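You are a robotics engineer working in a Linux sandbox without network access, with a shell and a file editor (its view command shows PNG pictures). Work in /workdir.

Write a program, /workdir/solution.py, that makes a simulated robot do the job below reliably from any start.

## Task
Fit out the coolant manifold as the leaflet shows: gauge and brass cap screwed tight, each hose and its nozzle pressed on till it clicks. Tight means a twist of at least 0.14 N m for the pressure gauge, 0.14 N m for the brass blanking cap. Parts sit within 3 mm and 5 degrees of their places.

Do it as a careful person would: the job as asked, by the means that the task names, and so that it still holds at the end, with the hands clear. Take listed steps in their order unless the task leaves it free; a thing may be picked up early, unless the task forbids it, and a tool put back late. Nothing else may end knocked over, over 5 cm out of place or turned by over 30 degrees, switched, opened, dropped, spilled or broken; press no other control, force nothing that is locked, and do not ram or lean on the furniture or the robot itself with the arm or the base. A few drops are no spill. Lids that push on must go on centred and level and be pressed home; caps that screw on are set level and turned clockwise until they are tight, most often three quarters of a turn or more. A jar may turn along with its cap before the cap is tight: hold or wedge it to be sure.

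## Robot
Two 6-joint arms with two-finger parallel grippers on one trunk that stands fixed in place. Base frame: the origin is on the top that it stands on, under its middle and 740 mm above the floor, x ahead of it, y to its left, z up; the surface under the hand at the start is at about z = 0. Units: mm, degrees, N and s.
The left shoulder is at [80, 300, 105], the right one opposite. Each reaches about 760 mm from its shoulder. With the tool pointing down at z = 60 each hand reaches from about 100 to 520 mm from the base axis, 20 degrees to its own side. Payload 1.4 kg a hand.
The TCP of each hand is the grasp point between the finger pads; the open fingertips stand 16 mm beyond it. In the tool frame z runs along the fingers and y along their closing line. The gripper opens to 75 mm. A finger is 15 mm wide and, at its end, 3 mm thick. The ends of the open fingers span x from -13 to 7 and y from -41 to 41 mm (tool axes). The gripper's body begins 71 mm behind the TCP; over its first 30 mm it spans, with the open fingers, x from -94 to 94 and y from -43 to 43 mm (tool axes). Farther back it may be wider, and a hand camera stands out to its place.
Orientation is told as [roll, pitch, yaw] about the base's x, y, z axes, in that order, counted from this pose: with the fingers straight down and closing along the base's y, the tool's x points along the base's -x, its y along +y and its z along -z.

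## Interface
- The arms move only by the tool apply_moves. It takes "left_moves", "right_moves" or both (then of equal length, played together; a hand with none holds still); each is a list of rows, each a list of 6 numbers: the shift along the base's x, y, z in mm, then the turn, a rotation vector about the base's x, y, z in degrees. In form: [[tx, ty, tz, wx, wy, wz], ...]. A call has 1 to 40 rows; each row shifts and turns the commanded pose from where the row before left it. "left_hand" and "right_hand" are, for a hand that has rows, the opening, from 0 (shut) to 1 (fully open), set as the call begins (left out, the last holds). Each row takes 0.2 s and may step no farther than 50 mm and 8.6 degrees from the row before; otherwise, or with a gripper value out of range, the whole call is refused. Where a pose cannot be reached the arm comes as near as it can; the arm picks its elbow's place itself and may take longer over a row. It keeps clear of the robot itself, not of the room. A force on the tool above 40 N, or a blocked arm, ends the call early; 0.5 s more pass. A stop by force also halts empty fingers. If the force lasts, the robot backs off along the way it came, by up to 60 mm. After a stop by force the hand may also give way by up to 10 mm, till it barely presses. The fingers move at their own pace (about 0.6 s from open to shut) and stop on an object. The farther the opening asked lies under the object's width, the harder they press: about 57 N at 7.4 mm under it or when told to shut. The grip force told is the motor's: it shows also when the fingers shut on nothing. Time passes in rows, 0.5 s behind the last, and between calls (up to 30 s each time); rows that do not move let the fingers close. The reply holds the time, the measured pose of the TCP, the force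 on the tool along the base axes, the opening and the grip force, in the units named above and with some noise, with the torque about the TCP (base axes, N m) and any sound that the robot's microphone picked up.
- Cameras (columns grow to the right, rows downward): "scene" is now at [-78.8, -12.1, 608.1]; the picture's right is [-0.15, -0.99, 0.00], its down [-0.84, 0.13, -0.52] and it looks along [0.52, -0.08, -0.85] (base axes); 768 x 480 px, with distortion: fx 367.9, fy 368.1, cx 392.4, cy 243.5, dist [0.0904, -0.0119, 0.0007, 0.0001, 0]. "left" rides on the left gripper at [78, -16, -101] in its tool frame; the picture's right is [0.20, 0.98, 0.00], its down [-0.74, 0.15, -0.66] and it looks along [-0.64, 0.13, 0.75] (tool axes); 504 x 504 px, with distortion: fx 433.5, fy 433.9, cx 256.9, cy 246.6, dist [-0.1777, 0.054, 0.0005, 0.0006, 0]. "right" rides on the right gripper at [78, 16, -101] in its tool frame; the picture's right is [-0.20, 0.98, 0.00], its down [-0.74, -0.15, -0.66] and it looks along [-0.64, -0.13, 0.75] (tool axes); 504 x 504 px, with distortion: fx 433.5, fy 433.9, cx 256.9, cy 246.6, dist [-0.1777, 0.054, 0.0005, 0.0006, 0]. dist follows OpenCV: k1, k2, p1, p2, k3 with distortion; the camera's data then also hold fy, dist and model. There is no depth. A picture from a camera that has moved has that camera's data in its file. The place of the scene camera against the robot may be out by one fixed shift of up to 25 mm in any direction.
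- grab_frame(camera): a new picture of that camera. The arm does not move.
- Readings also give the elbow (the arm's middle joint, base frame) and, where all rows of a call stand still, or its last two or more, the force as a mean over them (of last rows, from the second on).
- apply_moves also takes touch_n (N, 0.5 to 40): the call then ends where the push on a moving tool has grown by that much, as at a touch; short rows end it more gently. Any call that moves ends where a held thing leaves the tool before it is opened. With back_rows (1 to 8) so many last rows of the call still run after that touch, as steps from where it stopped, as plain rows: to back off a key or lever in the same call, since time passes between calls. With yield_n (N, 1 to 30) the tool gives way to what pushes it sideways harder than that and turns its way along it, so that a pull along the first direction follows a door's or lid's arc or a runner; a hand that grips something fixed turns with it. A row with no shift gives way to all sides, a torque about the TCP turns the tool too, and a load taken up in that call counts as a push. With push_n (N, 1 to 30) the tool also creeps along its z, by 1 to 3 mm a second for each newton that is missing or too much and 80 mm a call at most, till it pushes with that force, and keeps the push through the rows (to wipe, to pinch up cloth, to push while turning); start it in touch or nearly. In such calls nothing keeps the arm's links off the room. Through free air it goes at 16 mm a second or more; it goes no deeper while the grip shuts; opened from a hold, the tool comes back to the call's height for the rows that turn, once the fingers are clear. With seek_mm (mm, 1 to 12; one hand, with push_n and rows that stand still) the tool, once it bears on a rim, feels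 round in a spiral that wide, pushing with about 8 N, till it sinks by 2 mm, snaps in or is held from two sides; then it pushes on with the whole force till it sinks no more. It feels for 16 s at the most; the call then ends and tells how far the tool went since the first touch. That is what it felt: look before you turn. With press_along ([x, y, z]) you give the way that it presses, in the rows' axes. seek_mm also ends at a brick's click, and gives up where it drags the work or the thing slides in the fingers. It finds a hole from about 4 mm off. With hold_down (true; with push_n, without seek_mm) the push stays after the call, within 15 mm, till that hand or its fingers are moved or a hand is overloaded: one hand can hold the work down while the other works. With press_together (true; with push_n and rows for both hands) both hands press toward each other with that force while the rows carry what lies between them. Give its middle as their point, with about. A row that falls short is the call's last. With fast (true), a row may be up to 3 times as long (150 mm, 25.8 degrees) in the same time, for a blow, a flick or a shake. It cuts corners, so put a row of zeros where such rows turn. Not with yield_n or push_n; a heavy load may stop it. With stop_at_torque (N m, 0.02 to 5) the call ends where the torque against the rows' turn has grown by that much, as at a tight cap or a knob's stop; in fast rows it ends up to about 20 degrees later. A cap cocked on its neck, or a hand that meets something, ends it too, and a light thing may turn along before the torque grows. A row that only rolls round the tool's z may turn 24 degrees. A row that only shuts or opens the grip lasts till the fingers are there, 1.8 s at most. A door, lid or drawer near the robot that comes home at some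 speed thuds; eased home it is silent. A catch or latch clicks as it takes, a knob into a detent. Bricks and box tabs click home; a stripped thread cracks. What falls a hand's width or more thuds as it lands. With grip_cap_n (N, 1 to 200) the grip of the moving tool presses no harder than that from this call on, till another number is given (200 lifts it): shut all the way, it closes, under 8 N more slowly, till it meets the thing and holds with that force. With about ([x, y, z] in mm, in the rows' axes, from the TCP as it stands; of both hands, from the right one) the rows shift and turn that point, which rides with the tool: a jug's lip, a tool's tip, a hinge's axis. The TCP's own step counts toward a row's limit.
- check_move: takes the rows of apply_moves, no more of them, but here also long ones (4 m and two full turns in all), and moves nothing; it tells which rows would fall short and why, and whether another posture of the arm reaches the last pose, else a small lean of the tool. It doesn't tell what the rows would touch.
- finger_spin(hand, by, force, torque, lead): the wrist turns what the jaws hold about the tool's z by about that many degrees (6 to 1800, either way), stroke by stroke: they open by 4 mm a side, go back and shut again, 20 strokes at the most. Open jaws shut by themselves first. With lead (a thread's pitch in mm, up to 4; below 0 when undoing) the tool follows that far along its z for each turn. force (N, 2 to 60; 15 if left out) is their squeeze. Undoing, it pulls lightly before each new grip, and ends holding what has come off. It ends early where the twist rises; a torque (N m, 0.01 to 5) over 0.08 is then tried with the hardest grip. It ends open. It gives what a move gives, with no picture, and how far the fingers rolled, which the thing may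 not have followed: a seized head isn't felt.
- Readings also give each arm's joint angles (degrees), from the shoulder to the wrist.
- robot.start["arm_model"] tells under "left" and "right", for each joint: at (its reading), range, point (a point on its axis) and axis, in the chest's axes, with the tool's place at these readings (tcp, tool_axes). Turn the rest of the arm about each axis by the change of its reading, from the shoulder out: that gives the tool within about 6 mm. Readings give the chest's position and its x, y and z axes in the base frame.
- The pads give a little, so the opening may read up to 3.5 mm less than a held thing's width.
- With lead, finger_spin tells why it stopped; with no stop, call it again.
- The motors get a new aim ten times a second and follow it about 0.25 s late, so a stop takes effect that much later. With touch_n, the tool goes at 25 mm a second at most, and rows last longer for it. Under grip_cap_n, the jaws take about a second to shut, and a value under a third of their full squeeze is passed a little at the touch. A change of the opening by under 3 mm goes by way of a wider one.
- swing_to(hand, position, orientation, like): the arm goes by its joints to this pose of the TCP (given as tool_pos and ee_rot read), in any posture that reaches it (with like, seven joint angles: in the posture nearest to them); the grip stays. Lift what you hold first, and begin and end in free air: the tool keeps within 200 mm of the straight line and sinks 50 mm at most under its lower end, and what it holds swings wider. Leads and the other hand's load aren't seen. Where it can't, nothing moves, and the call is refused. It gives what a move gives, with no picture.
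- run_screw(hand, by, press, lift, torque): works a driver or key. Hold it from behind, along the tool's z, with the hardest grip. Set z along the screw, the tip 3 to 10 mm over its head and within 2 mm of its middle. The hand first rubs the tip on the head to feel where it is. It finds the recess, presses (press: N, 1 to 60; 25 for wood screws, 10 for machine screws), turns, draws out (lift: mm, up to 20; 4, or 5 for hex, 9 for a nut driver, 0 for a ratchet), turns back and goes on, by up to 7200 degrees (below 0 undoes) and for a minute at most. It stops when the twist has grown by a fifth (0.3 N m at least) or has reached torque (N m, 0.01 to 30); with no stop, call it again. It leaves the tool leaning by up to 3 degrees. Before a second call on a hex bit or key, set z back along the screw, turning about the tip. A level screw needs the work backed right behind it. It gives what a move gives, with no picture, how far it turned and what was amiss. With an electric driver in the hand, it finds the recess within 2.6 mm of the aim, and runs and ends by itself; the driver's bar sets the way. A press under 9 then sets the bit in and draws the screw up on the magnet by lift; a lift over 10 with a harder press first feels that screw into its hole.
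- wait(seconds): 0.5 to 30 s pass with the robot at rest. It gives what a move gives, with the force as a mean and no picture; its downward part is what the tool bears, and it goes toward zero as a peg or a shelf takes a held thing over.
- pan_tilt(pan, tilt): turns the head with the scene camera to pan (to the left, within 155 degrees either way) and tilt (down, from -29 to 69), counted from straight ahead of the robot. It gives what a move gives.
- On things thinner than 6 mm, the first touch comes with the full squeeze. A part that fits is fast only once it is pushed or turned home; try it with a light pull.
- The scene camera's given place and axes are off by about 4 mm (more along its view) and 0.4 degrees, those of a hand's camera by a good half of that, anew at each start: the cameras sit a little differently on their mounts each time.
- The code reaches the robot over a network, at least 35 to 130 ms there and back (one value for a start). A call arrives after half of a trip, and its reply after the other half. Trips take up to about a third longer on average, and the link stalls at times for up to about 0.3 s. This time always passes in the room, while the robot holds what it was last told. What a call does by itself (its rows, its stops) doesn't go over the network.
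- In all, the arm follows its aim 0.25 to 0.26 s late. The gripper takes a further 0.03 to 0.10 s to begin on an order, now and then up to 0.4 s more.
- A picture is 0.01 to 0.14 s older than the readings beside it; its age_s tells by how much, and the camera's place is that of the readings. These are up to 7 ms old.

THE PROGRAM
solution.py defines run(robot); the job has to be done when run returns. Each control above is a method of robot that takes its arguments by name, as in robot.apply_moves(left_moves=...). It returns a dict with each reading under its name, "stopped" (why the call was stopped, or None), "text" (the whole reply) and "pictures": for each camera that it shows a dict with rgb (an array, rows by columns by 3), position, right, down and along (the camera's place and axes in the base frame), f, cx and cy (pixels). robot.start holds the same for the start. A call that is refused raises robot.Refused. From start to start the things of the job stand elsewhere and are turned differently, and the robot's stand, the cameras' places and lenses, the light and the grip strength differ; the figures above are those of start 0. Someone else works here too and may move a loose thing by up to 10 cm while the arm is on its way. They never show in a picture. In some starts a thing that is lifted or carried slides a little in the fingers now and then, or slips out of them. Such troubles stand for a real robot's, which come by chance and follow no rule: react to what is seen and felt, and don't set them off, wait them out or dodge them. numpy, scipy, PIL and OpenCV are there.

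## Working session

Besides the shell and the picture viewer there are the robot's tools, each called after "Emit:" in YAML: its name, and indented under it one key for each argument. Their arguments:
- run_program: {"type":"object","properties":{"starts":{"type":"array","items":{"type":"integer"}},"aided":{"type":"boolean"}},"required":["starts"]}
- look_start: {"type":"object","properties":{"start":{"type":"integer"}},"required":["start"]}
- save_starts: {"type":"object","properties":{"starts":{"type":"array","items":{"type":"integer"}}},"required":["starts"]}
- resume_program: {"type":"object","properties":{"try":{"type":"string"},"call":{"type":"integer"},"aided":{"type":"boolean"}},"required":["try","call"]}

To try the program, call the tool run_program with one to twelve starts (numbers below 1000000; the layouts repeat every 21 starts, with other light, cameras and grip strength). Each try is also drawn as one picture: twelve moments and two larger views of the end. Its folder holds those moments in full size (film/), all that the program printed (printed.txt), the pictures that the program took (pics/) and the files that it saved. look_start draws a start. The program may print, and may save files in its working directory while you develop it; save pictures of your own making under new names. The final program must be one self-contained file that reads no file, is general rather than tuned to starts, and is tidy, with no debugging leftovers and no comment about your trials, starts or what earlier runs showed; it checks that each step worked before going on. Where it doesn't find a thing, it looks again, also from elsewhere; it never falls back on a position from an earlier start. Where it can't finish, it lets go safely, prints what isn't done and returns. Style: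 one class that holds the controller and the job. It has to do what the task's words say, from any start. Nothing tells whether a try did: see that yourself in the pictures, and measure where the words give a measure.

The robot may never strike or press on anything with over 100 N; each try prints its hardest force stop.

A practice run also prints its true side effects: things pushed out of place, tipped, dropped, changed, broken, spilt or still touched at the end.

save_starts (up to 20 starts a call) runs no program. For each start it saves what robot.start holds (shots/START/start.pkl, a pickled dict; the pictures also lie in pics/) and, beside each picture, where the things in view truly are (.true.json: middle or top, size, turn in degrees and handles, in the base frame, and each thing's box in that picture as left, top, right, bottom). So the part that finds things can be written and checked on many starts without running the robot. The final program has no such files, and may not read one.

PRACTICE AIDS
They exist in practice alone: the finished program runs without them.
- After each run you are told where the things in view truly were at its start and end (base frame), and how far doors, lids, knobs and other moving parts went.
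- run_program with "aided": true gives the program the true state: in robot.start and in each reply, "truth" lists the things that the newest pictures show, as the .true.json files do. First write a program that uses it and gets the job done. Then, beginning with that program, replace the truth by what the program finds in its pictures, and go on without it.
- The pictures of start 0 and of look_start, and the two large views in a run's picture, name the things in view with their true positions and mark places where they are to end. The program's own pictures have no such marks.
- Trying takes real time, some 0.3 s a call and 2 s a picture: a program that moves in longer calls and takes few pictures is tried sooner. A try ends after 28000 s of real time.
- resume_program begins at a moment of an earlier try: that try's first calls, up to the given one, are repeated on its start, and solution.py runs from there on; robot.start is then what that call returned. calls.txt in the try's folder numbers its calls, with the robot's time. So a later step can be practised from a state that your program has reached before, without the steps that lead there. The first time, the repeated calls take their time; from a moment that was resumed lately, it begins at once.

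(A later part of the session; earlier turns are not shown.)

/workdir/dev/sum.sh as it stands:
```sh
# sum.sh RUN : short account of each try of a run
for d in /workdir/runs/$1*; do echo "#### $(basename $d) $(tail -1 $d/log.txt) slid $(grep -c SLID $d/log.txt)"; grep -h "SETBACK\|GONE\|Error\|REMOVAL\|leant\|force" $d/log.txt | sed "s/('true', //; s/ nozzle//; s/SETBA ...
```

Emit:
run_program:
  starts: [2,3,5,7,11,12,13,18,19]
  aided: true

```text
start 2: the program ran to its end; ended at 808 s after 564 calls; force stops 0; side effects: none; picture: runs/028_start2/film.png
truly, at the start (base frame, mm): pressure gauge middle [436.0, -100.0, 17.0], turned -51.0 degrees; brass blanking cap middle [414.0, -241.0, 8.0], turned -37.0 degrees; long coolant hose middle [289.0, -25.0, 63.0], turned -61.0 degrees; medium coolant hose middle [241.0, -51.0, 49.0], turned -61.0 degrees; short coolant hose middle [245.0, -188.0, 25.0], turned 161.0 degrees; shower nozzle middle [227.0, -267.0, 16.0], turned -132.0 degrees; yellow collet middle [419.0, 182.0, 23.0], turned -90.0 degrees; blue collet middle [363.0, 182.0, 23.0], turned -90.0 degrees; blue collet middle [307.0, 182.0, 23.0], turned -90.0 degrees; knurled collet nut middle [255.0, 289.0, 11.0], turned -90.0 degrees; nozzle peg board middle [340.0, -425.0, 9.0], turned -90.0 degrees; ball stylus middle [419.0, 128.0, 47.0], turned -90.0 degrees; spot drill middle [363.0, 128.0, 43.0], turned -90.0 degrees; knurled collet nut middle [255.0, 363.0, 11.0], turned -90.0 degrees; collet block middle [335.0, 155.0, 9.0], turned -90.0 degrees; engraving point middle [307.0, 128.0, 42.0], turned -90.0 degrees
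truly, at the end (base frame, mm): pressure gauge middle [340.0, -120.0, 51.0], turned -101.0 degrees; brass blanking cap middle [340.0, -320.0, 42.0], turned -106.0 degrees; long coolant hose middle [340.0, -220.0, 89.0], turned -61.0 degrees; medium coolant hose middle [340.0, -178.0, 75.0], turned -132.0 degrees; short coolant hose middle [340.0, -262.0, 61.0], turned -91.0 degrees; needle nozzle middle [340.0, -220.0, 154.0], turned 101.0 degrees; shower nozzle middle [340.0, -178.0, 122.0], turned -142.0 degrees; wide nozzle middle [340.0, -262.0, 92.0], turned 95.0 degrees; blue collet middle [363.0, 182.0, 23.0], turned -90.0 degrees; blue collet middle [307.0, 182.0, 23.0], turned -90.0 degrees; spot drill middle [363.0, 128.0, 43.0], turned -90.0 degrees; knurled collet nut middle [255.0, 289.0, 11.0], turned -90.0 degrees; yellow collet middle [419.0, 182.0, 23.0], turned -90.0 degrees; edge finder middle [251.0, 128.0, 45.0], turned -90.0 degrees; engraving point middle [307.0, 128.0, 42.0], turned -90.0 degrees; ball stylus middle [419.0, 128.0, 47.0], turned -90.0 degrees
Setback in fit: it is not where it was
The manifold is fitted out.

start 3: the program ran to its end; ended at 821 s after 564 calls; force stops 0; side effects: none; picture: runs/028_start3/film.png
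truly, at the start (base frame, mm): pressure gauge middle [239.0, -349.0, 17.0], turned -4.0 degrees; brass blanking cap middle [235.0, -186.0, 8.0], turned -88.0 degrees; long coolant hose middle [421.0, -51.0, 63.0], turned -101.0 degrees; medium coolant hose middle [368.0, -41.0, 49.0], turned -101.0 degrees; short coolant hose middle [178.0, -135.0, 25.0], turned -49.0 degrees; needle nozzle middle [272.0, -267.0, 20.0], turned 138.0 degrees; shower nozzle middle [443.0, -166.0, 16.0], turned -111.0 degrees; wide nozzle middle [455.0, -257.0, 14.0], turned 166.0 degrees; yellow collet middle [419.0, 182.0, 23.0], turned -90.0 degrees; blue collet middle [363.0, 182.0, 23.0], turned -90.0 degrees; blue collet middle [307.0, 182.0, 23.0], turned -90.0 degrees; knurled collet nut middle [255.0, 289.0, 11.0], turned -90.0 degrees; nozzle peg board middle [340.0, -425.0, 9.0], turned -90.0 degrees; ball stylus middle [419.0, 128.0, 47.0], turned -90.0 degrees; spot drill middle [363.0, 128.0, 43.0], turned -90.0 degrees; collet block middle [335.0, 155.0, 9.0], turned -90.0 degrees
truly, at the end (base frame, mm): pressure gauge middle [340.0, -120.0, 51.0], turned 125.0 degrees; brass blanking cap middle [340.0, -320.0, 42.0], turned 11.0 degrees; long coolant hose middle [340.0, -220.0, 89.0], turned -100.0 degrees; medium coolant hose middle [340.0, -178.0, 75.0], turned -111.0 degrees; short coolant hose middle [340.0, -262.0, 61.0], turned 9.0 degrees; needle nozzle middle [340.0, -220.0, 154.0], turned 62.0 degrees; shower nozzle middle [340.0, -178.0, 122.0], turned -112.0 degrees; wide nozzle middle [340.0, -262.0, 92.0], turned -95.0 degrees; blue collet middle [363.0, 182.0, 23.0], turned -90.0 degrees; blue collet middle [307.0, 182.0, 23.0], turned -90.0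 degrees; spot drill middle [363.0, 128.0, 43.0], turned -90.0 degrees; knurled collet nut middle [255.0, 289.0, 11.0], turned -90.0 degrees; yellow collet middle [419.0, 182.0, 23.0], turned -90.0 degrees; edge finder middle [251.0, 128.0, 45.0], turned -90.0 degrees; engraving point middle [307.0, 128.0, 42.0], turned -90.0 degrees; ball stylus middle [419.0, 128.0, 47.0], turned -90.0 degrees
The manifold is fitted out.

start 5: the program ran to its end; ended at 947 s after 590 calls; force stops 0; side effects: none; picture: runs/028_start5/film.png
truly, at the start (base frame, mm): pressure gauge middle [89.0, -47.0, 17.0], turned 144.0 degrees; brass blanking cap middle [119.0, -108.0, 8.0], turned -84.0 degrees; long coolant hose middle [374.0, -33.0, 63.0], turned -89.0 degrees; medium coolant hose middle [320.0, -34.0, 49.0], turned -89.0 degrees; short coolant hose middle [443.0, 69.0, 25.0], turned 100.0 degrees; needle nozzle middle [359.0, -113.0, 20.0], turned 88.0 degrees; shower nozzle middle [371.0, -352.0, 16.0], turned 122.0 degrees; wide nozzle middle [348.0, -188.0, 14.0], turned 2.0 degrees; coolant manifold leaflet middle [540.0, -238.0, 133.0], turned -84.0 degrees; yellow collet middle [369.0, 182.0, 23.0], turned -90.0 degrees; tool holder leaflet middle [539.0, 400.0, 133.0], turned -90.0 degrees; blue collet middle [313.0, 182.0, 23.0], turned -90.0 degrees; ball stylus middle [369.0, 128.0, 47.0], turned -90.0 degrees; spot drill middle [313.0, 128.0, 43.0], turned -90.0 degrees; blue collet middle [257.0, 182.0, 23.0], turned -90.0 degrees; nozzle peg board middle [290.0, -425.0, 9.0], turned -90.0 degrees
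truly, at the end (base frame, mm): pressure gauge middle [290.0, -120.0, 51.0], turned -87.0 degrees; brass blanking cap middle [290.0, -320.0, 42.0], turned 176.0 degrees; long coolant hose middle [290.0, -220.0, 89.0], turned -91.0 degrees; medium coolant hose middle [290.0, -178.0, 75.0], turned -167.0 degrees; short coolant hose middle [290.0, -262.0, 61.0], turned 130.0 degrees; needle nozzle middle [290.0, -220.0, 154.0], turned 119.0 degrees; shower nozzle middle [290.0, -178.0, 122.0], turned -148.0 degrees; wide nozzle middle [290.0, -262.0, 92.0], turned 21.0 degrees; tool holder leaflet middle [539.0, 400.0, 133.0], turned -90.0 degrees; blue collet middle [313.0, 182.0, 23.0], turned -90.0 degrees; yellow collet middle [369.0, 182.0, 23.0], turned -90.0 degrees; ball stylus middle [369.0, 128.0, 47.0], turned -90.0 degrees; spot drill middle [313.0, 128.0, 43.0], turned -90.0 degrees; blue collet middle [257.0, 182.0, 23.0], turned -90.0 degrees; coolant manifold leaflet middle [540.0, -238.0, 133.0], turned -84.0 degrees; engraving point middle [257.0, 128.0, 42.0], turned -90.0 degrees
Setback in fit: it is not where it was
Setback in fit: it is not where it was
The manifold is fitted out.

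start 7: the program ran to its end; ended at 839 s after 579 calls; force stops 0; side effects: none; picture: runs/028_start7/film.png
truly, at the start (base frame, mm): pressure gauge middle [128.0, -121.0, 17.0], turned -83.0 degrees; brass blanking cap middle [208.0, -434.0, 14.0], turned -17.0 degrees; long coolant hose middle [290.0, -43.0, 63.0], turned -91.0 degrees; medium coolant hose middle [236.0, -42.0, 49.0], turned -91.0 degrees; short coolant hose middle [233.0, -205.0, 25.0], turned 5.0 degrees; needle nozzle middle [336.0, -502.0, 20.0], turned 111.0 degrees; shower nozzle middle [381.0, -514.0, 16.0], turned 152.0 degrees; wide nozzle middle [366.0, -270.0, 14.0], turned -63.0 degrees; yellow collet middle [369.0, 182.0, 23.0], turned -90.0 degrees; blue collet middle [313.0, 182.0, 23.0], turned -90.0 degrees; tool holder leaflet middle [539.0, 400.0, 133.0], turned -90.0 degrees; ball stylus middle [369.0, 128.0, 47.0], turned -90.0 degrees; blue collet middle [257.0, 182.0, 23.0], turned -90.0 degrees; spot drill middle [313.0, 128.0, 43.0], turned -90.0 degrees; collet block middle [285.0, 155.0, 9.0], turned -90.0 degrees; knurled collet nut middle [205.0, 289.0, 11.0], turned -90.0 degrees
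truly, at the end (base frame, mm): pressure gauge middle [290.0, -120.0, 51.0], turned -133.0 degrees; brass blanking cap middle [290.0, -320.0, 42.0], turned 172.0 degrees; long coolant hose middle [290.0, -220.0, 89.0], turned -92.0 degrees; medium coolant hose middle [290.0, -178.0, 75.0], turned -160.0 degrees; short coolant hose middle [290.0, -262.0, 61.0], turned 94.0 degrees; needle nozzle middle [290.0, -220.0, 154.0], turned 141.0 degrees; shower nozzle middle [290.0, -178.0, 122.0], turned -61.0 degrees; wide nozzle middle [290.0, -262.0, 92.0], turned -43.0 degrees; tool holder leaflet middle [539.0, 400.0, 133.0], turned -90.0 degrees; coolant manifold leaflet middle [555.0, -193.0, 133.0], turned -93.0 degrees; blue collet middle [313.0, 182.0, 23.0], turned -90.0 degrees; yellow collet middle [369.0, 182.0, 23.0], turned -90.0 degrees; ball stylus middle [369.0, 128.0, 47.0], turned -90.0 degrees; spot drill middle [313.0, 128.0, 43.0], turned -90.0 degrees; blue collet middle [257.0, 182.0, 23.0], turned -90.0 degrees; engraving point middle [257.0, 128.0, 42.0], turned -90.0 degrees
The manifold is fitted out.

start 11: the program ran to its end; ended at 873 s after 586 calls; force stops 0; side effects: none; picture: runs/028_start11/film.png
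truly, at the start (base frame, mm): pressure gauge middle [214.0, 326.0, 17.0], turned -147.0 degrees; brass blanking cap middle [205.0, 155.0, 8.0], turned -7.0 degrees; long coolant hose middle [525.0, 251.0, 63.0], turned -149.0 degrees; medium coolant hose middle [497.0, 297.0, 49.0], turned -149.0 degrees; short coolant hose middle [407.0, 164.0, 25.0], turned -82.0 degrees; needle nozzle middle [344.0, 142.0, 20.0], turned -92.0 degrees; shower nozzle middle [345.0, 64.0, 16.0], turned 120.0 degrees; wide nozzle middle [135.0, -72.0, 14.0], turned 79.0 degrees; hose peg board middle [482.0, 320.0, 9.0], turned -149.0 degrees; engraving point middle [520.0, 439.0, 42.0], turned -135.0 degrees; spot drill middle [559.0, 400.0, 43.0], turned -135.0 degrees; edge finder middle [480.0, 479.0, 45.0], turned -135.0 degrees; ball stylus middle [599.0, 360.0, 47.0], turned -135.0 degrees; collet block middle [559.0, 438.0, 9.0], turned -135.0 degrees; blue collet middle [558.0, 477.0, 23.0], turned -135.0 degrees; yellow collet middle [518.0, 517.0, 23.0], turned -135.0 degrees
truly, at the end (base frame, mm): pressure gauge middle [368.0, 240.0, 51.0], turned -67.0 degrees; brass blanking cap middle [226.0, 99.0, 42.0], turned 153.0 degrees; long coolant hose middle [297.0, 170.0, 89.0], turned -148.0 degrees; medium coolant hose middle [327.0, 199.0, 75.0], turned 161.0 degrees; short coolant hose middle [267.0, 140.0, 61.0], turned 67.0 degrees; needle nozzle middle [297.0, 170.0, 154.0], turned -32.0 degrees; shower nozzle middle [327.0, 200.0, 122.0], turned 39.0 degrees; wide nozzle middle [267.0, 140.0, 92.0], turned -51.0 degrees
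The manifold is fitted out.

start 12: the program ran to its end; ended at 2891 s after 1733 calls; force stops 1, the hardest at 40 N; side effects: none; picture: runs/028_start12/film.png
truly, at the start (base frame, mm): pressure gauge middle [173.0, -213.0, 17.0], turned 75.0 degrees; brass blanking cap middle [354.0, -356.0, 13.0], turned -81.0 degrees; long coolant hose middle [403.0, -13.0, 63.0], turned -90.0 degrees; medium coolant hose middle [349.0, -13.0, 49.0], turned -90.0 degrees; short coolant hose middle [242.0, -209.0, 25.0], turned 88.0 degrees; needle nozzle middle [419.0, -203.0, 20.0], turned -172.0 degrees; shower nozzle middle [258.0, -503.0, 16.0], turned -48.0 degrees; yellow collet middle [419.0, 182.0, 23.0], turned -90.0 degrees; blue collet middle [363.0, 182.0, 23.0], turned -90.0 degrees; blue collet middle [307.0, 182.0, 23.0], turned -90.0 degrees; knurled collet nut middle [255.0, 289.0, 11.0], turned -90.0 degrees; nozzle peg board middle [339.0, -412.0, 9.0], turned -89.0 degrees; knurled collet nut middle [255.0, 363.0, 11.0], turned -90.0 degrees; ball stylus middle [419.0, 128.0, 47.0], turned -90.0 degrees; spot drill middle [363.0, 128.0, 43.0], turned -90.0 degrees; collet block middle [335.0, 155.0, 9.0], turned -90.0 degrees
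truly, at the end (base frame, mm): pressure gauge middle [340.0, -120.0, 51.0], turned -155.0 degrees; brass blanking cap middle [354.0, -356.0, 13.0], turned -81.0 degrees; long coolant hose middle [340.0, -220.0, 89.0], turned -140.0 degrees; medium coolant hose middle [340.0, -178.0, 75.0], turned 170.0 degrees; short coolant hose middle [340.0, -262.0, 61.0], turned 78.0 degrees; needle nozzle middle [340.0, -220.0, 154.0], turned 179.0 degrees; shower nozzle middle [340.0, -178.0, 122.0], turned -7.0 degrees; wide nozzle middle [340.0, -262.0, 92.0], turned -170.0 degrees; coolant manifold leaflet middle [590.0, -250.0, 133.0], turned -82.0 degrees
Setback in fit: it is not to be found
Setback in fit: it is not to be found
Setback in fit: no hand can get at it
Setback in fit: it is not to be found
Setback in fit: it is not to be found
Setback in fit: it is not to be found
Setback in fetch: it is not to be found
Setback in fetch: it is not to be found
Setback in fit: the fingers did not close on it
Setback in fit: no hand can get at it
Setback in fit: it is not to be found
Setback in fit: it is not to be found
Setback in fit: it is not to be found
Not done: brass blanking cap not fitted

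start 13: the program ran to its end; ended at 2367 s after 1666 calls; force stops 0; side effects: none; picture: runs/028_start13/film.png
truly, at the start (base frame, mm): pressure gauge middle [306.0, -220.0, 17.0], turned 111.0 degrees; brass blanking cap middle [129.0, 13.0, 8.0], turned -8.0 degrees; long coolant hose middle [382.0, 121.0, 63.0], turned -90.0 degrees; medium coolant hose middle [328.0, 121.0, 49.0], turned -90.0 degrees; short coolant hose middle [365.0, -121.0, 25.0], turned -54.0 degrees; needle nozzle middle [285.0, -233.0, 6.0], turned 134.0 degrees; shower nozzle middle [250.0, -393.0, 16.0], turned 27.0 degrees; wide nozzle middle [322.0, -286.0, 24.0], turned -40.0 degrees; ball stylus middle [319.0, 228.0, 47.0], turned -90.0 degrees; yellow collet middle [319.0, 282.0, 23.0], turned -90.0 degrees; spot drill middle [263.0, 228.0, 43.0], turned -90.0 degrees; blue collet middle [263.0, 282.0, 23.0], turned -90.0 degrees; hose peg board middle [301.0, 121.0, 9.0], turned -90.0 degrees; nozzle peg board middle [268.0, -306.0, 9.0], turned -91.0 degrees; coolant manifold leaflet middle [508.0, -156.0, 133.0], turned -92.0 degrees; collet block middle [235.0, 255.0, 9.0], turned -90.0 degrees
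truly, at the end (base frame, mm): pressure gauge middle [240.0, -20.0, 51.0], turned 111.0 degrees; brass blanking cap middle [240.0, -220.0, 42.0], turned 22.0 degrees; long coolant hose middle [240.0, -120.0, 89.0], turned -90.0 degrees; medium coolant hose middle [240.0, -78.0, 75.0], turned -130.0 degrees; short coolant hose middle [240.0, -162.0, 61.0], turned 95.0 degrees; needle nozzle middle [135.0, -474.0, 7.0], turned 87.0 degrees; shower nozzle middle [240.0, -78.0, 122.0], turned 127.0 degrees; wide nozzle middle [240.0, -162.0, 92.0], turned 0.0 degrees; ball stylus middle [319.0, 228.0, 47.0], turned -90.0 degrees; spot drill middle [263.0, 228.0, 43.0], turned -90.0 degrees; yellow collet middle [319.0, 282.0, 23.0], turned -90.0 degrees; blue collet middle [263.0, 282.0, 23.0], turned -90.0 degrees; coolant manifold leaflet middle [508.0, -156.0, 133.0], turned -92.0 degrees; engraving point middle [207.0, 228.0, 42.0], turned -90.0 degrees; tool holder leaflet middle [489.0, 500.0, 133.0], turned -90.0 degrees; blue collet middle [207.0, 282.0, 23.0], turned -90.0 degrees
Setback in fetch: the move was stopped: stopped in row 10 (right hand): the held thing left the tool; the commanded pose is now the measured one
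Setback in fetch: no hand can get at it
Setback in fit: no free way
Setback in fit: no free way
Setback in fit: no hand can get at it
Setback in fit: no free way
Setback in fit: no free way
Setback in fit: no free way
Setback in fit: no hand can get at it
Setback in fit: no hand can get at it
Setback in fit: no hand can get at it
Setback in fit: the move was stopped: stopped in row 8 (right hand): the held thing left the tool; the commanded pose is now the measured one
Not done: needle nozzle not fitted

start 18: the program ran to its end; ended at 879 s after 614 calls; force stops 0; side effects: none; picture: runs/028_start18/film.png
truly, at the start (base frame, mm): pressure gauge middle [428.0, -287.0, 17.0], turned -58.0 degrees; brass blanking cap middle [137.0, -271.0, 8.0], turned 148.0 degrees; long coolant hose middle [357.0, -46.0, 63.0], turned -111.0 degrees; medium coolant hose middle [306.0, -27.0, 49.0], turned -111.0 degrees; short coolant hose middle [273.0, -292.0, 25.0], turned 94.0 degrees; needle nozzle middle [249.0, -128.0, 20.0], turned 88.0 degrees; wide nozzle middle [201.0, -372.0, 14.0], turned 119.0 degrees; yellow collet middle [419.0, 182.0, 23.0], turned -90.0 degrees; blue collet middle [363.0, 182.0, 23.0], turned -90.0 degrees; blue collet middle [307.0, 182.0, 23.0], turned -90.0 degrees; knurled collet nut middle [255.0, 289.0, 11.0], turned -90.0 degrees; nozzle peg board middle [340.0, -425.0, 9.0], turned -90.0 degrees; ball stylus middle [419.0, 128.0, 47.0], turned -90.0 degrees; spot drill middle [363.0, 128.0, 43.0], turned -90.0 degrees; knurled collet nut middle [255.0, 363.0, 11.0], turned -90.0 degrees; collet block middle [335.0, 155.0, 9.0], turned -90.0 degrees
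truly, at the end (base frame, mm): pressure gauge middle [340.0, -120.0, 51.0], turned -143.0 degrees; brass blanking cap middle [340.0, -320.0, 42.0], turned -3.0 degrees; long coolant hose middle [340.0, -220.0, 89.0], turned -110.0 degrees; medium coolant hose middle [340.0, -178.0, 75.0], turned -171.0 degrees; short coolant hose middle [340.0, -262.0, 61.0], turned -166.0 degrees; needle nozzle middle [340.0, -220.0, 154.0], turned 127.0 degrees; shower nozzle middle [340.0, -178.0, 122.0], turned -37.0 degrees; wide nozzle middle [340.0, -262.0, 92.0], turned -81.0 degrees; coolant manifold leaflet middle [595.0, -291.0, 133.0], turned -92.0 degrees; blue collet middle [363.0, 182.0, 23.0], turned -90.0 degrees; blue collet middle [307.0, 182.0, 23.0], turned -90.0 degrees; spot drill middle [363.0, 128.0, 43.0], turned -90.0 degrees; knurled collet nut middle [255.0, 289.0, 11.0], turned -90.0 degrees; edge finder middle [251.0, 128.0, 45.0], turned -90.0 degrees; engraving point middle [307.0, 128.0, 42.0], turned -90.0 degrees; yellow collet middle [419.0, 182.0, 23.0], turned -90.0 degrees
Setback in fit: it is not where it was
The manifold is fitted out.

start 19: the program ran to its end; ended at 1115 s after 747 calls; force stops 0; side effects: none; picture: runs/028_start19/film.png
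truly, at the start (base frame, mm): pressure gauge middle [448.0, -122.0, 17.0], turned -130.0 degrees; brass blanking cap middle [378.0, -71.0, 8.0], turned -121.0 degrees; long coolant hose middle [520.0, 93.0, 63.0], turned -88.0 degrees; medium coolant hose middle [466.0, 91.0, 49.0], turned -88.0 degrees; short coolant hose middle [283.0, -195.0, 8.0], turned 85.0 degrees; needle nozzle middle [350.0, -411.0, 20.0], turned 42.0 degrees; shower nozzle middle [211.0, -192.0, 16.0], turned -92.0 degrees; wide nozzle middle [264.0, -348.0, 24.0], turned 39.0 degrees; yellow collet middle [419.0, 282.0, 23.0], turned -90.0 degrees; blue collet middle [363.0, 282.0, 23.0], turned -90.0 degrees; ball stylus middle [419.0, 228.0, 47.0], turned -90.0 degrees; spot drill middle [363.0, 228.0, 43.0], turned -90.0 degrees; blue collet middle [307.0, 282.0, 23.0], turned -90.0 degrees; collet block middle [335.0, 255.0, 9.0], turned -90.0 degrees; engraving point middle [307.0, 228.0, 42.0], turned -90.0 degrees; yellow collet middle [251.0, 282.0, 23.0], turned -90.0 degrees
truly, at the end (base frame, mm): pressure gauge middle [340.0, -20.0, 51.0], turned -90.0 degrees; brass blanking cap middle [340.0, -220.0, 42.0], turned -119.0 degrees; long coolant hose middle [340.0, -120.0, 89.0], turned -89.0 degrees; medium coolant hose middle [340.0, -78.0, 75.0], turned 172.0 degrees; short coolant hose middle [340.0, -162.0, 61.0], turned -34.0 degrees; needle nozzle middle [340.0, -120.0, 154.0], turned 151.0 degrees; shower nozzle middle [340.0, -78.0, 122.0], turned -102.0 degrees; wide nozzle middle [340.0, -162.0, 92.0], turned 99.0 degrees; spot drill middle [363.0, 228.0, 43.0], turned -90.0 degrees; edge finder middle [251.0, 228.0, 45.0], turned -90.0 degrees; engraving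 point middle [307.0, 228.0, 42.0], turned -90.0 degrees; ball stylus middle [419.0, 228.0, 47.0], turned -90.0 degrees; nozzle peg board middle [252.0, -335.0, 9.0], turned -97.0 degrees; blue collet middle [363.0, 282.0, 23.0], turned -90.0 degrees; blue collet middle [307.0, 282.0, 23.0], turned -90.0 degrees; yellow collet middle [419.0, 282.0, 23.0], turned -90.0 degrees
Setback in fit: it lies otherwise than it seemed
Setback in fit: the hand does not get to its place
Setback in fit: the hand does not get to its place
Setback in fit: it is not where it was
Setback in fit: it is not where it was
Setback in fit: it is not where it was
Setback in fit: it is not where it was
The manifold is fitted out.
```

```bash
cd /workdir; sh dev/sum.sh 028
```

```text
#### 028_start11 real time 758 cpu 77 MB 301 slid 5
      1 REMOVAL NEED(53,14|1.7) left 16 lean 27 h 36 to [-137.5   94.7    0. ] 15.1s
turned 1082 1083
needle [0.7 0.5] [297, 170, 154], 1 shower [-2.1  1.8] [327, 200, 122], 2 wide [-0.4 -0.3] [267, 140, 92], 1
The manifold is fitted out.
#### 028_start12 real time 2268 cpu 407 MB 463 slid 0
      2 ('it is not to be found')
      1 REMOVAL BRAS~24(13,-136|1.3) none 5.8s
      1 ('no hand can get at it')
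      5 ('it is not to be found')
      1 REMOVAL NEED(79,18|1.8) right 10 lean 54 h 36 to [-130.2   54.4    0. ] 8.6s
      1 ('the fingers did not close on it')
      1 REMOVAL BRAS~27(15,-136|1.3) none 4.3s
      1 ('no hand can get at it')
      1 ('it is not to be found')
      1   1517 l 14  50.0 0.0 ['stops so far: 1, the hardest at 40 N', 'stopped in row 14 (left hand): the force on the tool passed its li
      2 ('it is not to be found')
turned 1081
needle [-0.1  0. ] [340, -220, 154], 0 shower [-0.2  0.2] [340, -178, 122], 0 wide [-0.1  0.3] [340, -262, 92], 1
Not done: brass blanking cap not fitted
#### 028_start13 real time 2033 cpu 381 MB 363 slid 5
      1 REMOVAL NEED~103(45,-113|1.9) right 11 lean -111 h 8 to [-133.6   34.1    0. ] 10.3s
      1 REMOVAL NEED~96(-138,32|1.5) right 13 lean -100 h 9 to [ -75.4 -341.2    0. ] 9.6s
      1 ('the move was stopped: stopped in row 10 (right hand): the held thing left the tool; the commanded pose is now the measured one')
      1 REMOVAL NEED~103(-19,202|1.8) right 8 lean 102 h 8 to [-132.3  170.7    0. ] 10.6s
      1 REMOVAL NEED~102(-136,176|1.8) right 6 lean 105 h 8 to [-131.7   78.3    0. ] 11.6s
      1 REMOVAL NEED~103(-128,82|1.9) right 11 lean 94 h 8 to [-127.6  174.1    0. ] 10.8s
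      1 REMOVAL NEED~103(-130,179|1.9) right 10 lean 102 h 8 to [-133.9   64.5    0. ] 8.1s
      1 ('no hand can get at it')
      1 REMOVAL NEED~103(-135,70|1.8) right 11 lean 89 h 9 to [-125.6  183.9    0. ] 9.0s
      1 REMOVAL NEED~103(-123,186|1.9) right 10 lean 102 h 8 to [-137.2   49.5    0. ] 7.3s
      1 REMOVAL NEED~103(-136,53|1.8) right 12 lean 90 h 9 to [-132.2  166.     0. ] 7.2s
      1 REMOVAL NEED~103(-130,171|1.9) right 8 lean 101 h 8 to [-148.8   36.3    0. ] 6.2s
      1 ('no free way')
      1 REMOVAL NEED~103(-127,186|1.8) right 9 lean 101 h 9 to [-130.2   74.2    0. ] 8.1s
turned 1078 1085
wide [0.7 1.2] [240, -162, 92], 1 shower [0.8 0.7] [240, -78, 122], 1 wide [0.9 0.9] [240, -162, 92], 1
Not done: needle nozzle not fitted
#### 028_start18 real time 768 cpu 85 MB 331 slid 1
      1 REMOVAL PRES(88,-67|1.8) right 16 lean 31 h 26 to [-145.4 -287.8    0. ] 10.9s
      1 ('it is not where it was')
      1 REMOVAL PRES(95,28|1.9) right 16 lean -13 h 25 to [-189.1  119.5    0. ] 6.7s
      1 REMOVAL BRAS~12(-204,-52|1.8) right 8 lean -30 h 10 to [-242.5  120.8    0. ] 7.2s
turned 1081 1107
needle [ 0.  -0.3] [340, -220, 154], 0 shower [-0.2  0.4] [340, -178, 122], 0 wide [-0.  -0.5] [340, -262, 92], 0
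The manifold is fitted out.
#### 028_start19 real time 972 cpu 149 MB 364 slid 2
      1 REMOVAL PRES(107,-2|1.9) right 16 lean -12 h 26 to [-129.9   30.1    0. ] 7.8s
      1 REMOVAL BRAS(38,49|1.7) right 5 lean 9 h 12 to [-130.    30.8    0. ] 6.8s
      1 ('it lies otherwise than it seemed')
      1 REMOVAL BRAS(37,50|1.7) right 3 lean 9 h 11 to [-132.9   51.5    0. ] 6.7s
      1 ('the hand does not get to its place')
      1 REMOVAL BRAS(38,49|1.8) right 2 lean 9 h 11 to [-131.1   45.7    0. ] 6.7s
      1 REMOVAL SHOR~90(-56,-74|1.8) none 11.5s
      1 ('the hand does not get to its place')
      1 ('it is not where it was')
      1 REMOVAL SHOR~91(-56,-74|1.8) none 10.6s
      1 ('it is not where it was')
      1 REMOVAL SHOR~91(-56,-74|1.8) none 8.2s
      1 ('it is not where it was')
      1 REMOVAL SHOR~90(-56,-74|1.8) none 8.1s
turned 1080 1079
needle [0.9 0.5] [340, -120, 154], 1 shower [-0.   0.5] [340, -78, 122], 0 wide [1.  0.7] [340, -162, 92], 1
The manifold is fitted out.
#### 028_start2 real time 685 cpu 69 MB 294 slid 2
      1 ('it is not where it was')
      1 REMOVAL NEED(-213,-92|1.8) none 10.4s
turned 1081 1093
needle [ 0.3 -0. ] [340, -220, 154], 0 shower [-0.5  0.8] [340, -178, 122], 0 wide [-1.9 -0.4] [340, -262, 92], 2
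The manifold is fitted out.
#### 028_start3 real time 734 cpu 75 MB 332 slid 1
      1 REMOVAL WIDE(116,-37|1.8) right 6 lean 34 h 27 to [ -16.6 -306.8    0. ] 14.2s
turned 1081 1101
needle [0.3 0.2] [340, -220, 154], 0 shower [-0.4  0.3] [340, -178, 122], 1 wide [ 0.7 -0.1] [340, -262, 92], 0
The manifold is fitted out.
#### 028_start5 real time 790 cpu 82 MB 283 slid 0
      1 GONE pressure gauge 1 0.46 [0. 0.] [290.0, -120.0, 51.0], 0, -87.0)
      1 REMOVAL WIDE(59,33|1.8) right 16 lean 27 h 24 to [-137.6   77.4    0. ] 15.3s
      2 ('it is not where it was')
turned 1082 1088
needle [0.2 0.3] [290, -220, 154], 1 shower [0.4 0.1] [290, -178, 122], 0 wide [0.3 0.2] [290, -262, 92], 0
The manifold is fitted out.
#### 028_start7 real time 740 cpu 70 MB 296 slid 0
      1 REMOVAL BRAS~31(-82,-216|1.7) right 16 lean 14 h 14 to [-127.8 -299.3    0. ] 5.5s
turned 1078 1117
needle [0.4 0. ] [290, -220, 154], 0 shower [-0.4  0.9] [290, -178, 122], 1 wide [0.7 0.2] [290, -262, 92], 1
The manifold is fitted out.
```

```bash
cd /workdir; ls; wc -l dev/src/*.py dev/*.py; ls runs | tail -20; df -h /workdir | tail -1
```

```text
dev
pics
runs
shots
solution.py
start0
tmp
    17 dev/src/a_head.py
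   203 dev/src/b_geom.py
    39 dev/src/c_things.py
   268 dev/src/d_vision.py
   105 dev/src/e_body.py
   150 dev/src/f_find.py
   341 dev/src/j_job.py
   576 dev/src/k_job.py
    32 dev/ba0.py
    17 dev/cam.py
    11 dev/col.py
   138 dev/dbg.py
    28 dev/det.py
    20 dev/det2.py
    38 dev/drv.py
     8 dev/ed.py
    76 dev/exp.py
    22 dev/fake.py
    16 dev/h1.py
    17 dev/h2.py
    32 dev/kin.py
    22 dev/man0.py
    10 dev/mapv.py
    12 dev/mont.py
    20 dev/ov.py
    13 dev/show.py
  1699 dev/sol.py
    13 dev/t1.py
    22 dev/t10.py
    24 dev/t11.py
     9 dev/t12.py
    11 dev/t13.py
     7 dev/t14.py
    13 dev/t15.py
    16 dev/t16.py
     9 dev/t17.py
    18 dev/t18.py
     9 dev/t19.py
    33 dev/t2.py
    15 dev/t20.py
    18 dev/t21.py
    26 dev/t22.py
    13 dev/t23.py
     9 dev/t24.py
    12 dev/t25.py
    10 dev/t26.py
     2 dev/t27.py
    49 dev/t3.py
    12 dev/t4.py
    18 dev/t5.py
    11 dev/t6.py
    16 dev/t7.py
    48 dev/t8.py
     9 dev/t9.py
   109 dev/vis.py
    22 dev/vw.py
     3 dev/wrapper.py
  4516 total
024_start0
025_start1
025_start2
025_start3
025_start4
025_start5
025_start6
026_start2
026_start4
026_start6
027_start0
028_start11
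028_start12
028_start13
028_start18
028_start19
028_start2
028_start3
028_start5
028_start7
/dev/vda        252G  7.7G   74G  10% /
```

```bash
cd /workdir; cat dev/src/a_head.py dev/src/b_geom.py dev/src/c_things.py
```

```text
"""Fits out the coolant manifold: gauge, blanking cap, three hoses and their nozzles.

All places are kept in the manifold's frame (mm, degrees): origin on the bench under its middle,
x towards its back, y towards the gauge end, z up. The joint readings are too coarse for the fits,
so every hand picture that shows the manifold also refines a calibration of that arm.
"""
from contextlib import contextmanager, suppress
from itertools import takewhile
from types import SimpleNamespace as Bag

import cv2
import numpy as np
from scipy import ndimage
from scipy.spatial.transform import Rotation

X, Y, Z = np.eye(3)


# ---------------------------------------------------------------- geometry

def length(v):
    return np.linalg.norm(v, axis=-1)


def unit(v):
    return v / np.maximum(length(v)[..., None], 1e-9)


def turn(vector):
    """Rotation matrices of rotation vectors in degrees."""
    return Rotation.from_rotvec(np.reshape(vector, (-1, 3)), degrees=True).as_matrix().reshape(np.shape(vector) + (3,))


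def turn_of(matrix):
    return Rotation.from_matrix(matrix.reshape(-1, 3, 3)).as_rotvec(degrees=True).reshape(matrix.shape[:-1])


def angle_between(a, b):
    return np.degrees(np.arccos(np.clip((unit(a) * unit(b)).sum(-1), -1, 1)))


def swing(a, b):
    """The smallest rotation that takes the direction a to b."""
    axis = np.cross(a, b)
    return turn(unit(axis if length(axis) > 1e-9 else np.cross(a, [0.6, 0.8, 0])) * angle_between(a, b))


def frame(rotation=np.eye(3), position=np.zeros(3)):
    """4 x 4 poses of rotations and positions, which are broadcast together."""
    pose = np.zeros(np.broadcast_shapes(np.shape(rotation)[:-2], np.shape(position)[:-1]) + (4, 4))
    pose[..., :3, :3], pose[..., :3, 3], pose[..., 3, 3] = rotation, position, 1
    return pose


def inverse(pose):
    return np.linalg.inv(pose)


def carry(pose, points):
    return np.asarray(points, float) @ np.swapaxes(pose[..., :3, :3], -1, -2) + pose[..., None, :3, 3]


def shifted(pose, shift):
    return frame(pose[..., :3, :3], pose[..., :3, 3] + shift)


def aligned(pose, axis, position):
    """The pose with its z turned to this axis the shortest way, at this position."""
    return frame(swing(pose[:3, 2], axis) @ pose[:3, :3], position)


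def nudged(pose, step):
    """The pose shifted by step[:3] and turned about its own origin by step[3:]."""
    return frame(turn(step[..., 3:]) @ pose[..., :3, :3], pose[..., :3, 3] + step[..., :3])


def step_between(start, end):
    spin = turn_of(end[..., :3, :3] @ np.swapaxes(start[..., :3, :3], -1, -2))
    return np.concatenate([end[..., :3, 3] - start[..., :3, 3], spin], -1)


def circle(count):
    angle = np.arange(count) * 2 * np.pi / count
    return np.c_[np.cos(angle), np.sin(angle), np.zeros(count)]


def ramp(value, zero, one):
    return np.clip((value - zero) / (one - zero), 0, 1)


# ---------------------------------------------------------------- kinematics

JOINTS = [0, 1, 3, 4, 5, 6]
STRETCHED = np.array([0., 0, 90, 0, 90, 0])
STRETCHED_AXES = np.array([Z, Y, Y, Y, Z, X])
STRETCHED_TOOL = np.array([-Z, Y, X]).T
TOOL_DOWN = np.diag([-1., 1, -1])

# An arm's calibration: shift of its foot, joint offsets, sag of the pitch joints, camera mount.
FOOT, OFFSETS, SAG, MOUNT = slice(0, 3), slice(3, 9), slice(9, 12), slice(12, 18)
CALIBRATION_MEAN = np.zeros(18)
CALIBRATION_SPREAD = np.r_[15, 15, 1.5, 1.2, 1.5, 2, 3, 2, 3, .5, .5, .5, 2, 2, 2, .25, .25, .25]
PICTURE_SPREAD = np.r_[.4, .4, .4, .15, .15, .15]


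def read_pose(reply, side):
    rotation = Rotation.from_euler("xyz", reply[side + "_ee_rot"], degrees=True).as_matrix()
    return frame(rotation @ TOOL_DOWN, reply[side + "_tool_pos"])


def read_camera(picture):
    u, _, v = np.linalg.svd(np.array([picture["right"], picture["down"], picture["along"]], float).T)
    return frame(u @ v, picture["position"])


def make_arm(start, side):
    """Link lengths and limits from the robot's own model, with angles counted from the stretched pose."""
    model = start["arm_model"][side]
    at, limits, axes = (np.array(model[key], float)[JOINTS] for key in ("at", "range", "axis"))
    points = np.vstack([np.array(model["point"])[JOINTS], model["tcp"]]) + start["chest position"]
    for i in range(6):
        rotation = turn(unit(axes[i]) * (STRETCHED[i] - at[i]))
        points[i + 1:] = (points[i + 1:] - points[i]) @ rotation.T + points[i]
        axes[i + 1:] = axes[i + 1:] @ rotation.T
    sign = np.sign((axes * STRETCHED_AXES).sum(1))
    links = np.diff(points[:4, 0] + 1j * points[:4, 2])
    return Bag(side=side, root=frame(position=points[0]), links=np.r_[links, points[4, 0] - points[3, 0]],
               hand=(points[6] - [points[4, 0], *points[5, 1:]]) @ STRETCHED_TOOL,
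               limits=np.sort((limits.T - STRETCHED) * sign, axis=0),
               mount=inverse(read_pose(start, side)) @ read_camera(start["pictures"][side]),
               calibration=CALIBRATION_MEAN.copy(), doubt=np.diag(CALIBRATION_SPREAD ** 2), sights=[],
               stand=frame(position=points[0]), held=None)


def link_ends(arm, joints):
    """Shoulder, elbow, wrist and swivel in the arm's upright plane, as reach + i * height."""
    pitch = np.cumsum(joints[..., :4] * [0, 1, 1, 1], -1)
    return np.cumsum(arm.links * np.exp(-1j * np.radians(pitch)), -1)


def forward(arm, joints):
    """The tool's poses and the link ends, in the frame of the arm's root."""
    ends, heading = link_ends(arm, joints), np.radians(joints[..., :1])
    points = np.stack([ends.real * np.cos(heading), ends.real * np.sin(heading), ends.imag], -1)
    rotation = (turn(joints[..., :1] * Z) @ turn(joints[..., 1:4].sum(-1, keepdims=True) * Y)
                @ turn(joints[..., 4:5] * Z) @ turn(joints[..., 5:] * X) @ STRETCHED_TOOL)
    return frame(rotation, points[..., 3, :] + rotation @ arm.hand), points


def backward(arm, pose):
    """Joint angles, elbow up, for poses in the root's frame; nan where they are out of reach."""
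    swivel = pose[..., :3, 3] - pose[..., :3, :3] @ arm.hand
    heading = np.degrees(np.arctan2(swivel[..., 1], swivel[..., 0]))
    wrist = turn(-heading[..., None] * Z) @ pose[..., :3, :3] @ STRETCHED_TOOL.T
    pitch = np.arctan2(-wrist[..., 2, 0], wrist[..., 0, 0])
    pitch = np.where(pitch < -np.pi / 2, pitch + 2 * np.pi, pitch)
    shoulder, upper, fore, last = arm.links
    span = length(swivel[..., :2]) + 1j * swivel[..., 2] - shoulder - last * np.exp(-1j * pitch)
    cosine = (abs(span) ** 2 - abs(upper) ** 2 - abs(fore) ** 2) / (2 * abs(upper) * abs(fore))
    elbow = np.arccos(np.where(abs(cosine) < 1, cosine, np.nan)) + np.angle(fore / upper)
    lean = np.angle((upper + fore * np.exp(-1j * elbow)) * np.conj(span))
    return np.degrees(np.stack([np.radians(heading), lean, elbow, pitch - lean - elbow,
                                np.arcsin(np.clip(wrist[..., 1, 0], -1, 1)),
                                np.arctan2(-wrist[..., 1, 2], wrist[..., 1, 1])], -1))


def joint_error(arm, joints, calibration):
    """True less read joint angles: fixed offsets, and a sag that grows with each joint's lever."""
    reach = link_ends(arm, joints).real
    lever = (reach[..., 3:] - reach[..., :3]) / 300 - [1, 1, 0]
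    error = np.zeros_like(joints) + calibration[OFFSETS]
    error[..., 1:4] += calibration[SAG] * lever
    return error


def placed_root(arm):
    return shifted(arm.stand, arm.calibration[FOOT])


def true_tool(arm, read_joints, calibration):
    tool = forward(arm, read_joints + joint_error(arm, read_joints, calibration))[0]
    return shifted(arm.stand @ tool, calibration[FOOT])


def true_mount(arm, calibration):
    return nudged(arm.mount, calibration[MOUNT])


def joints_for(arm, pose):
    """The joint readings at which the tool truly has these poses."""
    joints = backward(arm, inverse(placed_root(arm)) @ pose)
    return joints - joint_error(arm, joints - arm.calibration[OFFSETS], arm.calibration)


def joint_room(arm, joints):
    """Degrees to the nearest limit, the stretched elbow included; negative where out of reach."""
    room = np.minimum(joints - arm.limits[0], arm.limits[1] - joints).min(-1)
    straight = np.degrees(np.angle(arm.links[2] / arm.links[1]))
    return np.nan_to_num(np.minimum(room, joints[..., 2] - straight - 20), nan=-90)


def camera_slopes(arm, read_joints, calibration):
    """The hand camera's poses, and how they change with each value of the calibration."""
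    poses = [true_tool(arm, read_joints, tried) @ true_mount(arm, tried)
             for tried in calibration + .01 * np.eye(19, 18, -1)]
    return poses[0], np.stack([step_between(poses[0], pose) / .01 for pose in poses[1:]], -1)


def calibrate(arm, rounds):
    """Robust least squares over all sights of the manifold."""
    joints, seen, trust = (np.array(column) for column in zip(*arm.sights))
    for i in range(rounds):
        poses, slopes = camera_slopes(arm, joints, arm.calibration)
        miss = step_between(poses, seen)
        badness = np.einsum("ni,nij,nj->n", miss, trust, miss)
        weighted = slopes.transpose(0, 2, 1) @ trust / (1 + badness * (i > 0) / 30)[:, None, None]
        arm.doubt = np.linalg.inv((weighted @ slopes).sum(0) + np.diag(CALIBRATION_SPREAD ** -2))
        pull = (CALIBRATION_MEAN - arm.calibration) / CALIBRATION_SPREAD ** 2
        arm.calibration = arm.calibration + arm.doubt @ (np.einsum("nij,nj->i", weighted, miss) + pull)


# ---------------------------------------------------------------- the things

def hose_profile(joints):
    ribs = [(radius, 14 * i + z) for i in range(joints) for radius, z in ((8.1, 0), (8.45, 8.5), (5, 13.6))]
    head = (8.1, 0), (8.4, 6), (8.1, 14), (4.4, 14.8), (5.5, 16.7), (5.8, 18.6), (5.5, 20.5), (4.3, 22.4)
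    return ribs + [(radius, 14 * joints + z) for radius, z in head]


def make_part(name, colour, profile, seat, hold, base=None):
    """A turned part: its outline as (radius, height) from the foot up, its foot's place when fitted,
    the heights between which it may be pinched, and the part that it goes on."""
    profile = np.array(profile, float)
    return Bag(name=name, colour=colour, profile=profile, radius=profile[:, 0].max(), height=profile[-1, 1],
               seat=np.array([0, *seat], float), hold=hold, base=base, threaded=colour in ("white", "warm"))


GAUGE = make_part("pressure gauge", "white", [(9.5, 0), (9.5, 13.9), (20, 14), (20, 34)], (100, 34), (24, 26))
CAP = make_part("brass blanking cap", "warm", [(12.85, 0), (12.85, 14.9), (11.8, 16)], (-100, 34), (9, 11))
LONG_HOSE = make_part("long hose", "blue", hose_profile(6), (0, 36), (28, 55))
MEDIUM_HOSE = make_part("medium hose", "blue", hose_profile(4), (42, 36), (26, 48))
SHORT_HOSE = make_part("short hose", "blue", hose_profile(2), (-42, 36), (22, 32))
NEEDLE = make_part("needle nozzle", "orange", [(8.1, 0), (8.5, 13), (2.95, 19), (1.95, 40)],
                   (0, 134), (8, 10), LONG_HOSE)
SHOWER = make_part("shower nozzle", "orange", [(8.1, 0), (8.5, 11), (6, 16), (13, 23), (13, 31), (12.3, 32)],
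                   (42, 106), (26, 28), MEDIUM_HOSE)
WIDE = make_part("wide nozzle", "orange", [(8.1, 0), (8.45, 13), (6.9, 18), (6.2, 27), (5.2, 28)],
                 (-42, 78), (8, 10), SHORT_HOSE)
PARTS = [GAUGE, CAP, LONG_HOSE, MEDIUM_HOSE, SHORT_HOSE, NEEDLE, SHOWER, WIDE]
OVERLAP = 8.5  # how far a fitted part reaches down over its spigot, nipple or hose
PITCH = 1.5
DIAL_RADIUS = 17.85
MANIFOLD = np.array([19.83, 121.7, 30.])
SPIGOTS = np.array([[0, y, 45.] for y in (-42, 0, 42)])
NIPPLES = np.array([[0, y, 41.45] for y in (-100, 100)])

SPIGOT_BLOCKS = [(spigot[:2], (10, 10), spigot[2]) for spigot in SPIGOTS]
MANIFOLD_BLOCKS = [((0, 0), MANIFOLD[:2], 30), ((0, 0), (12, 140), 8), ((33, 0), (15, 7), 22), *SPIGOT_BLOCKS,
                   *((nipple[:2], (7, 7), nipple[2]) for nipple in NIPPLES)]
```

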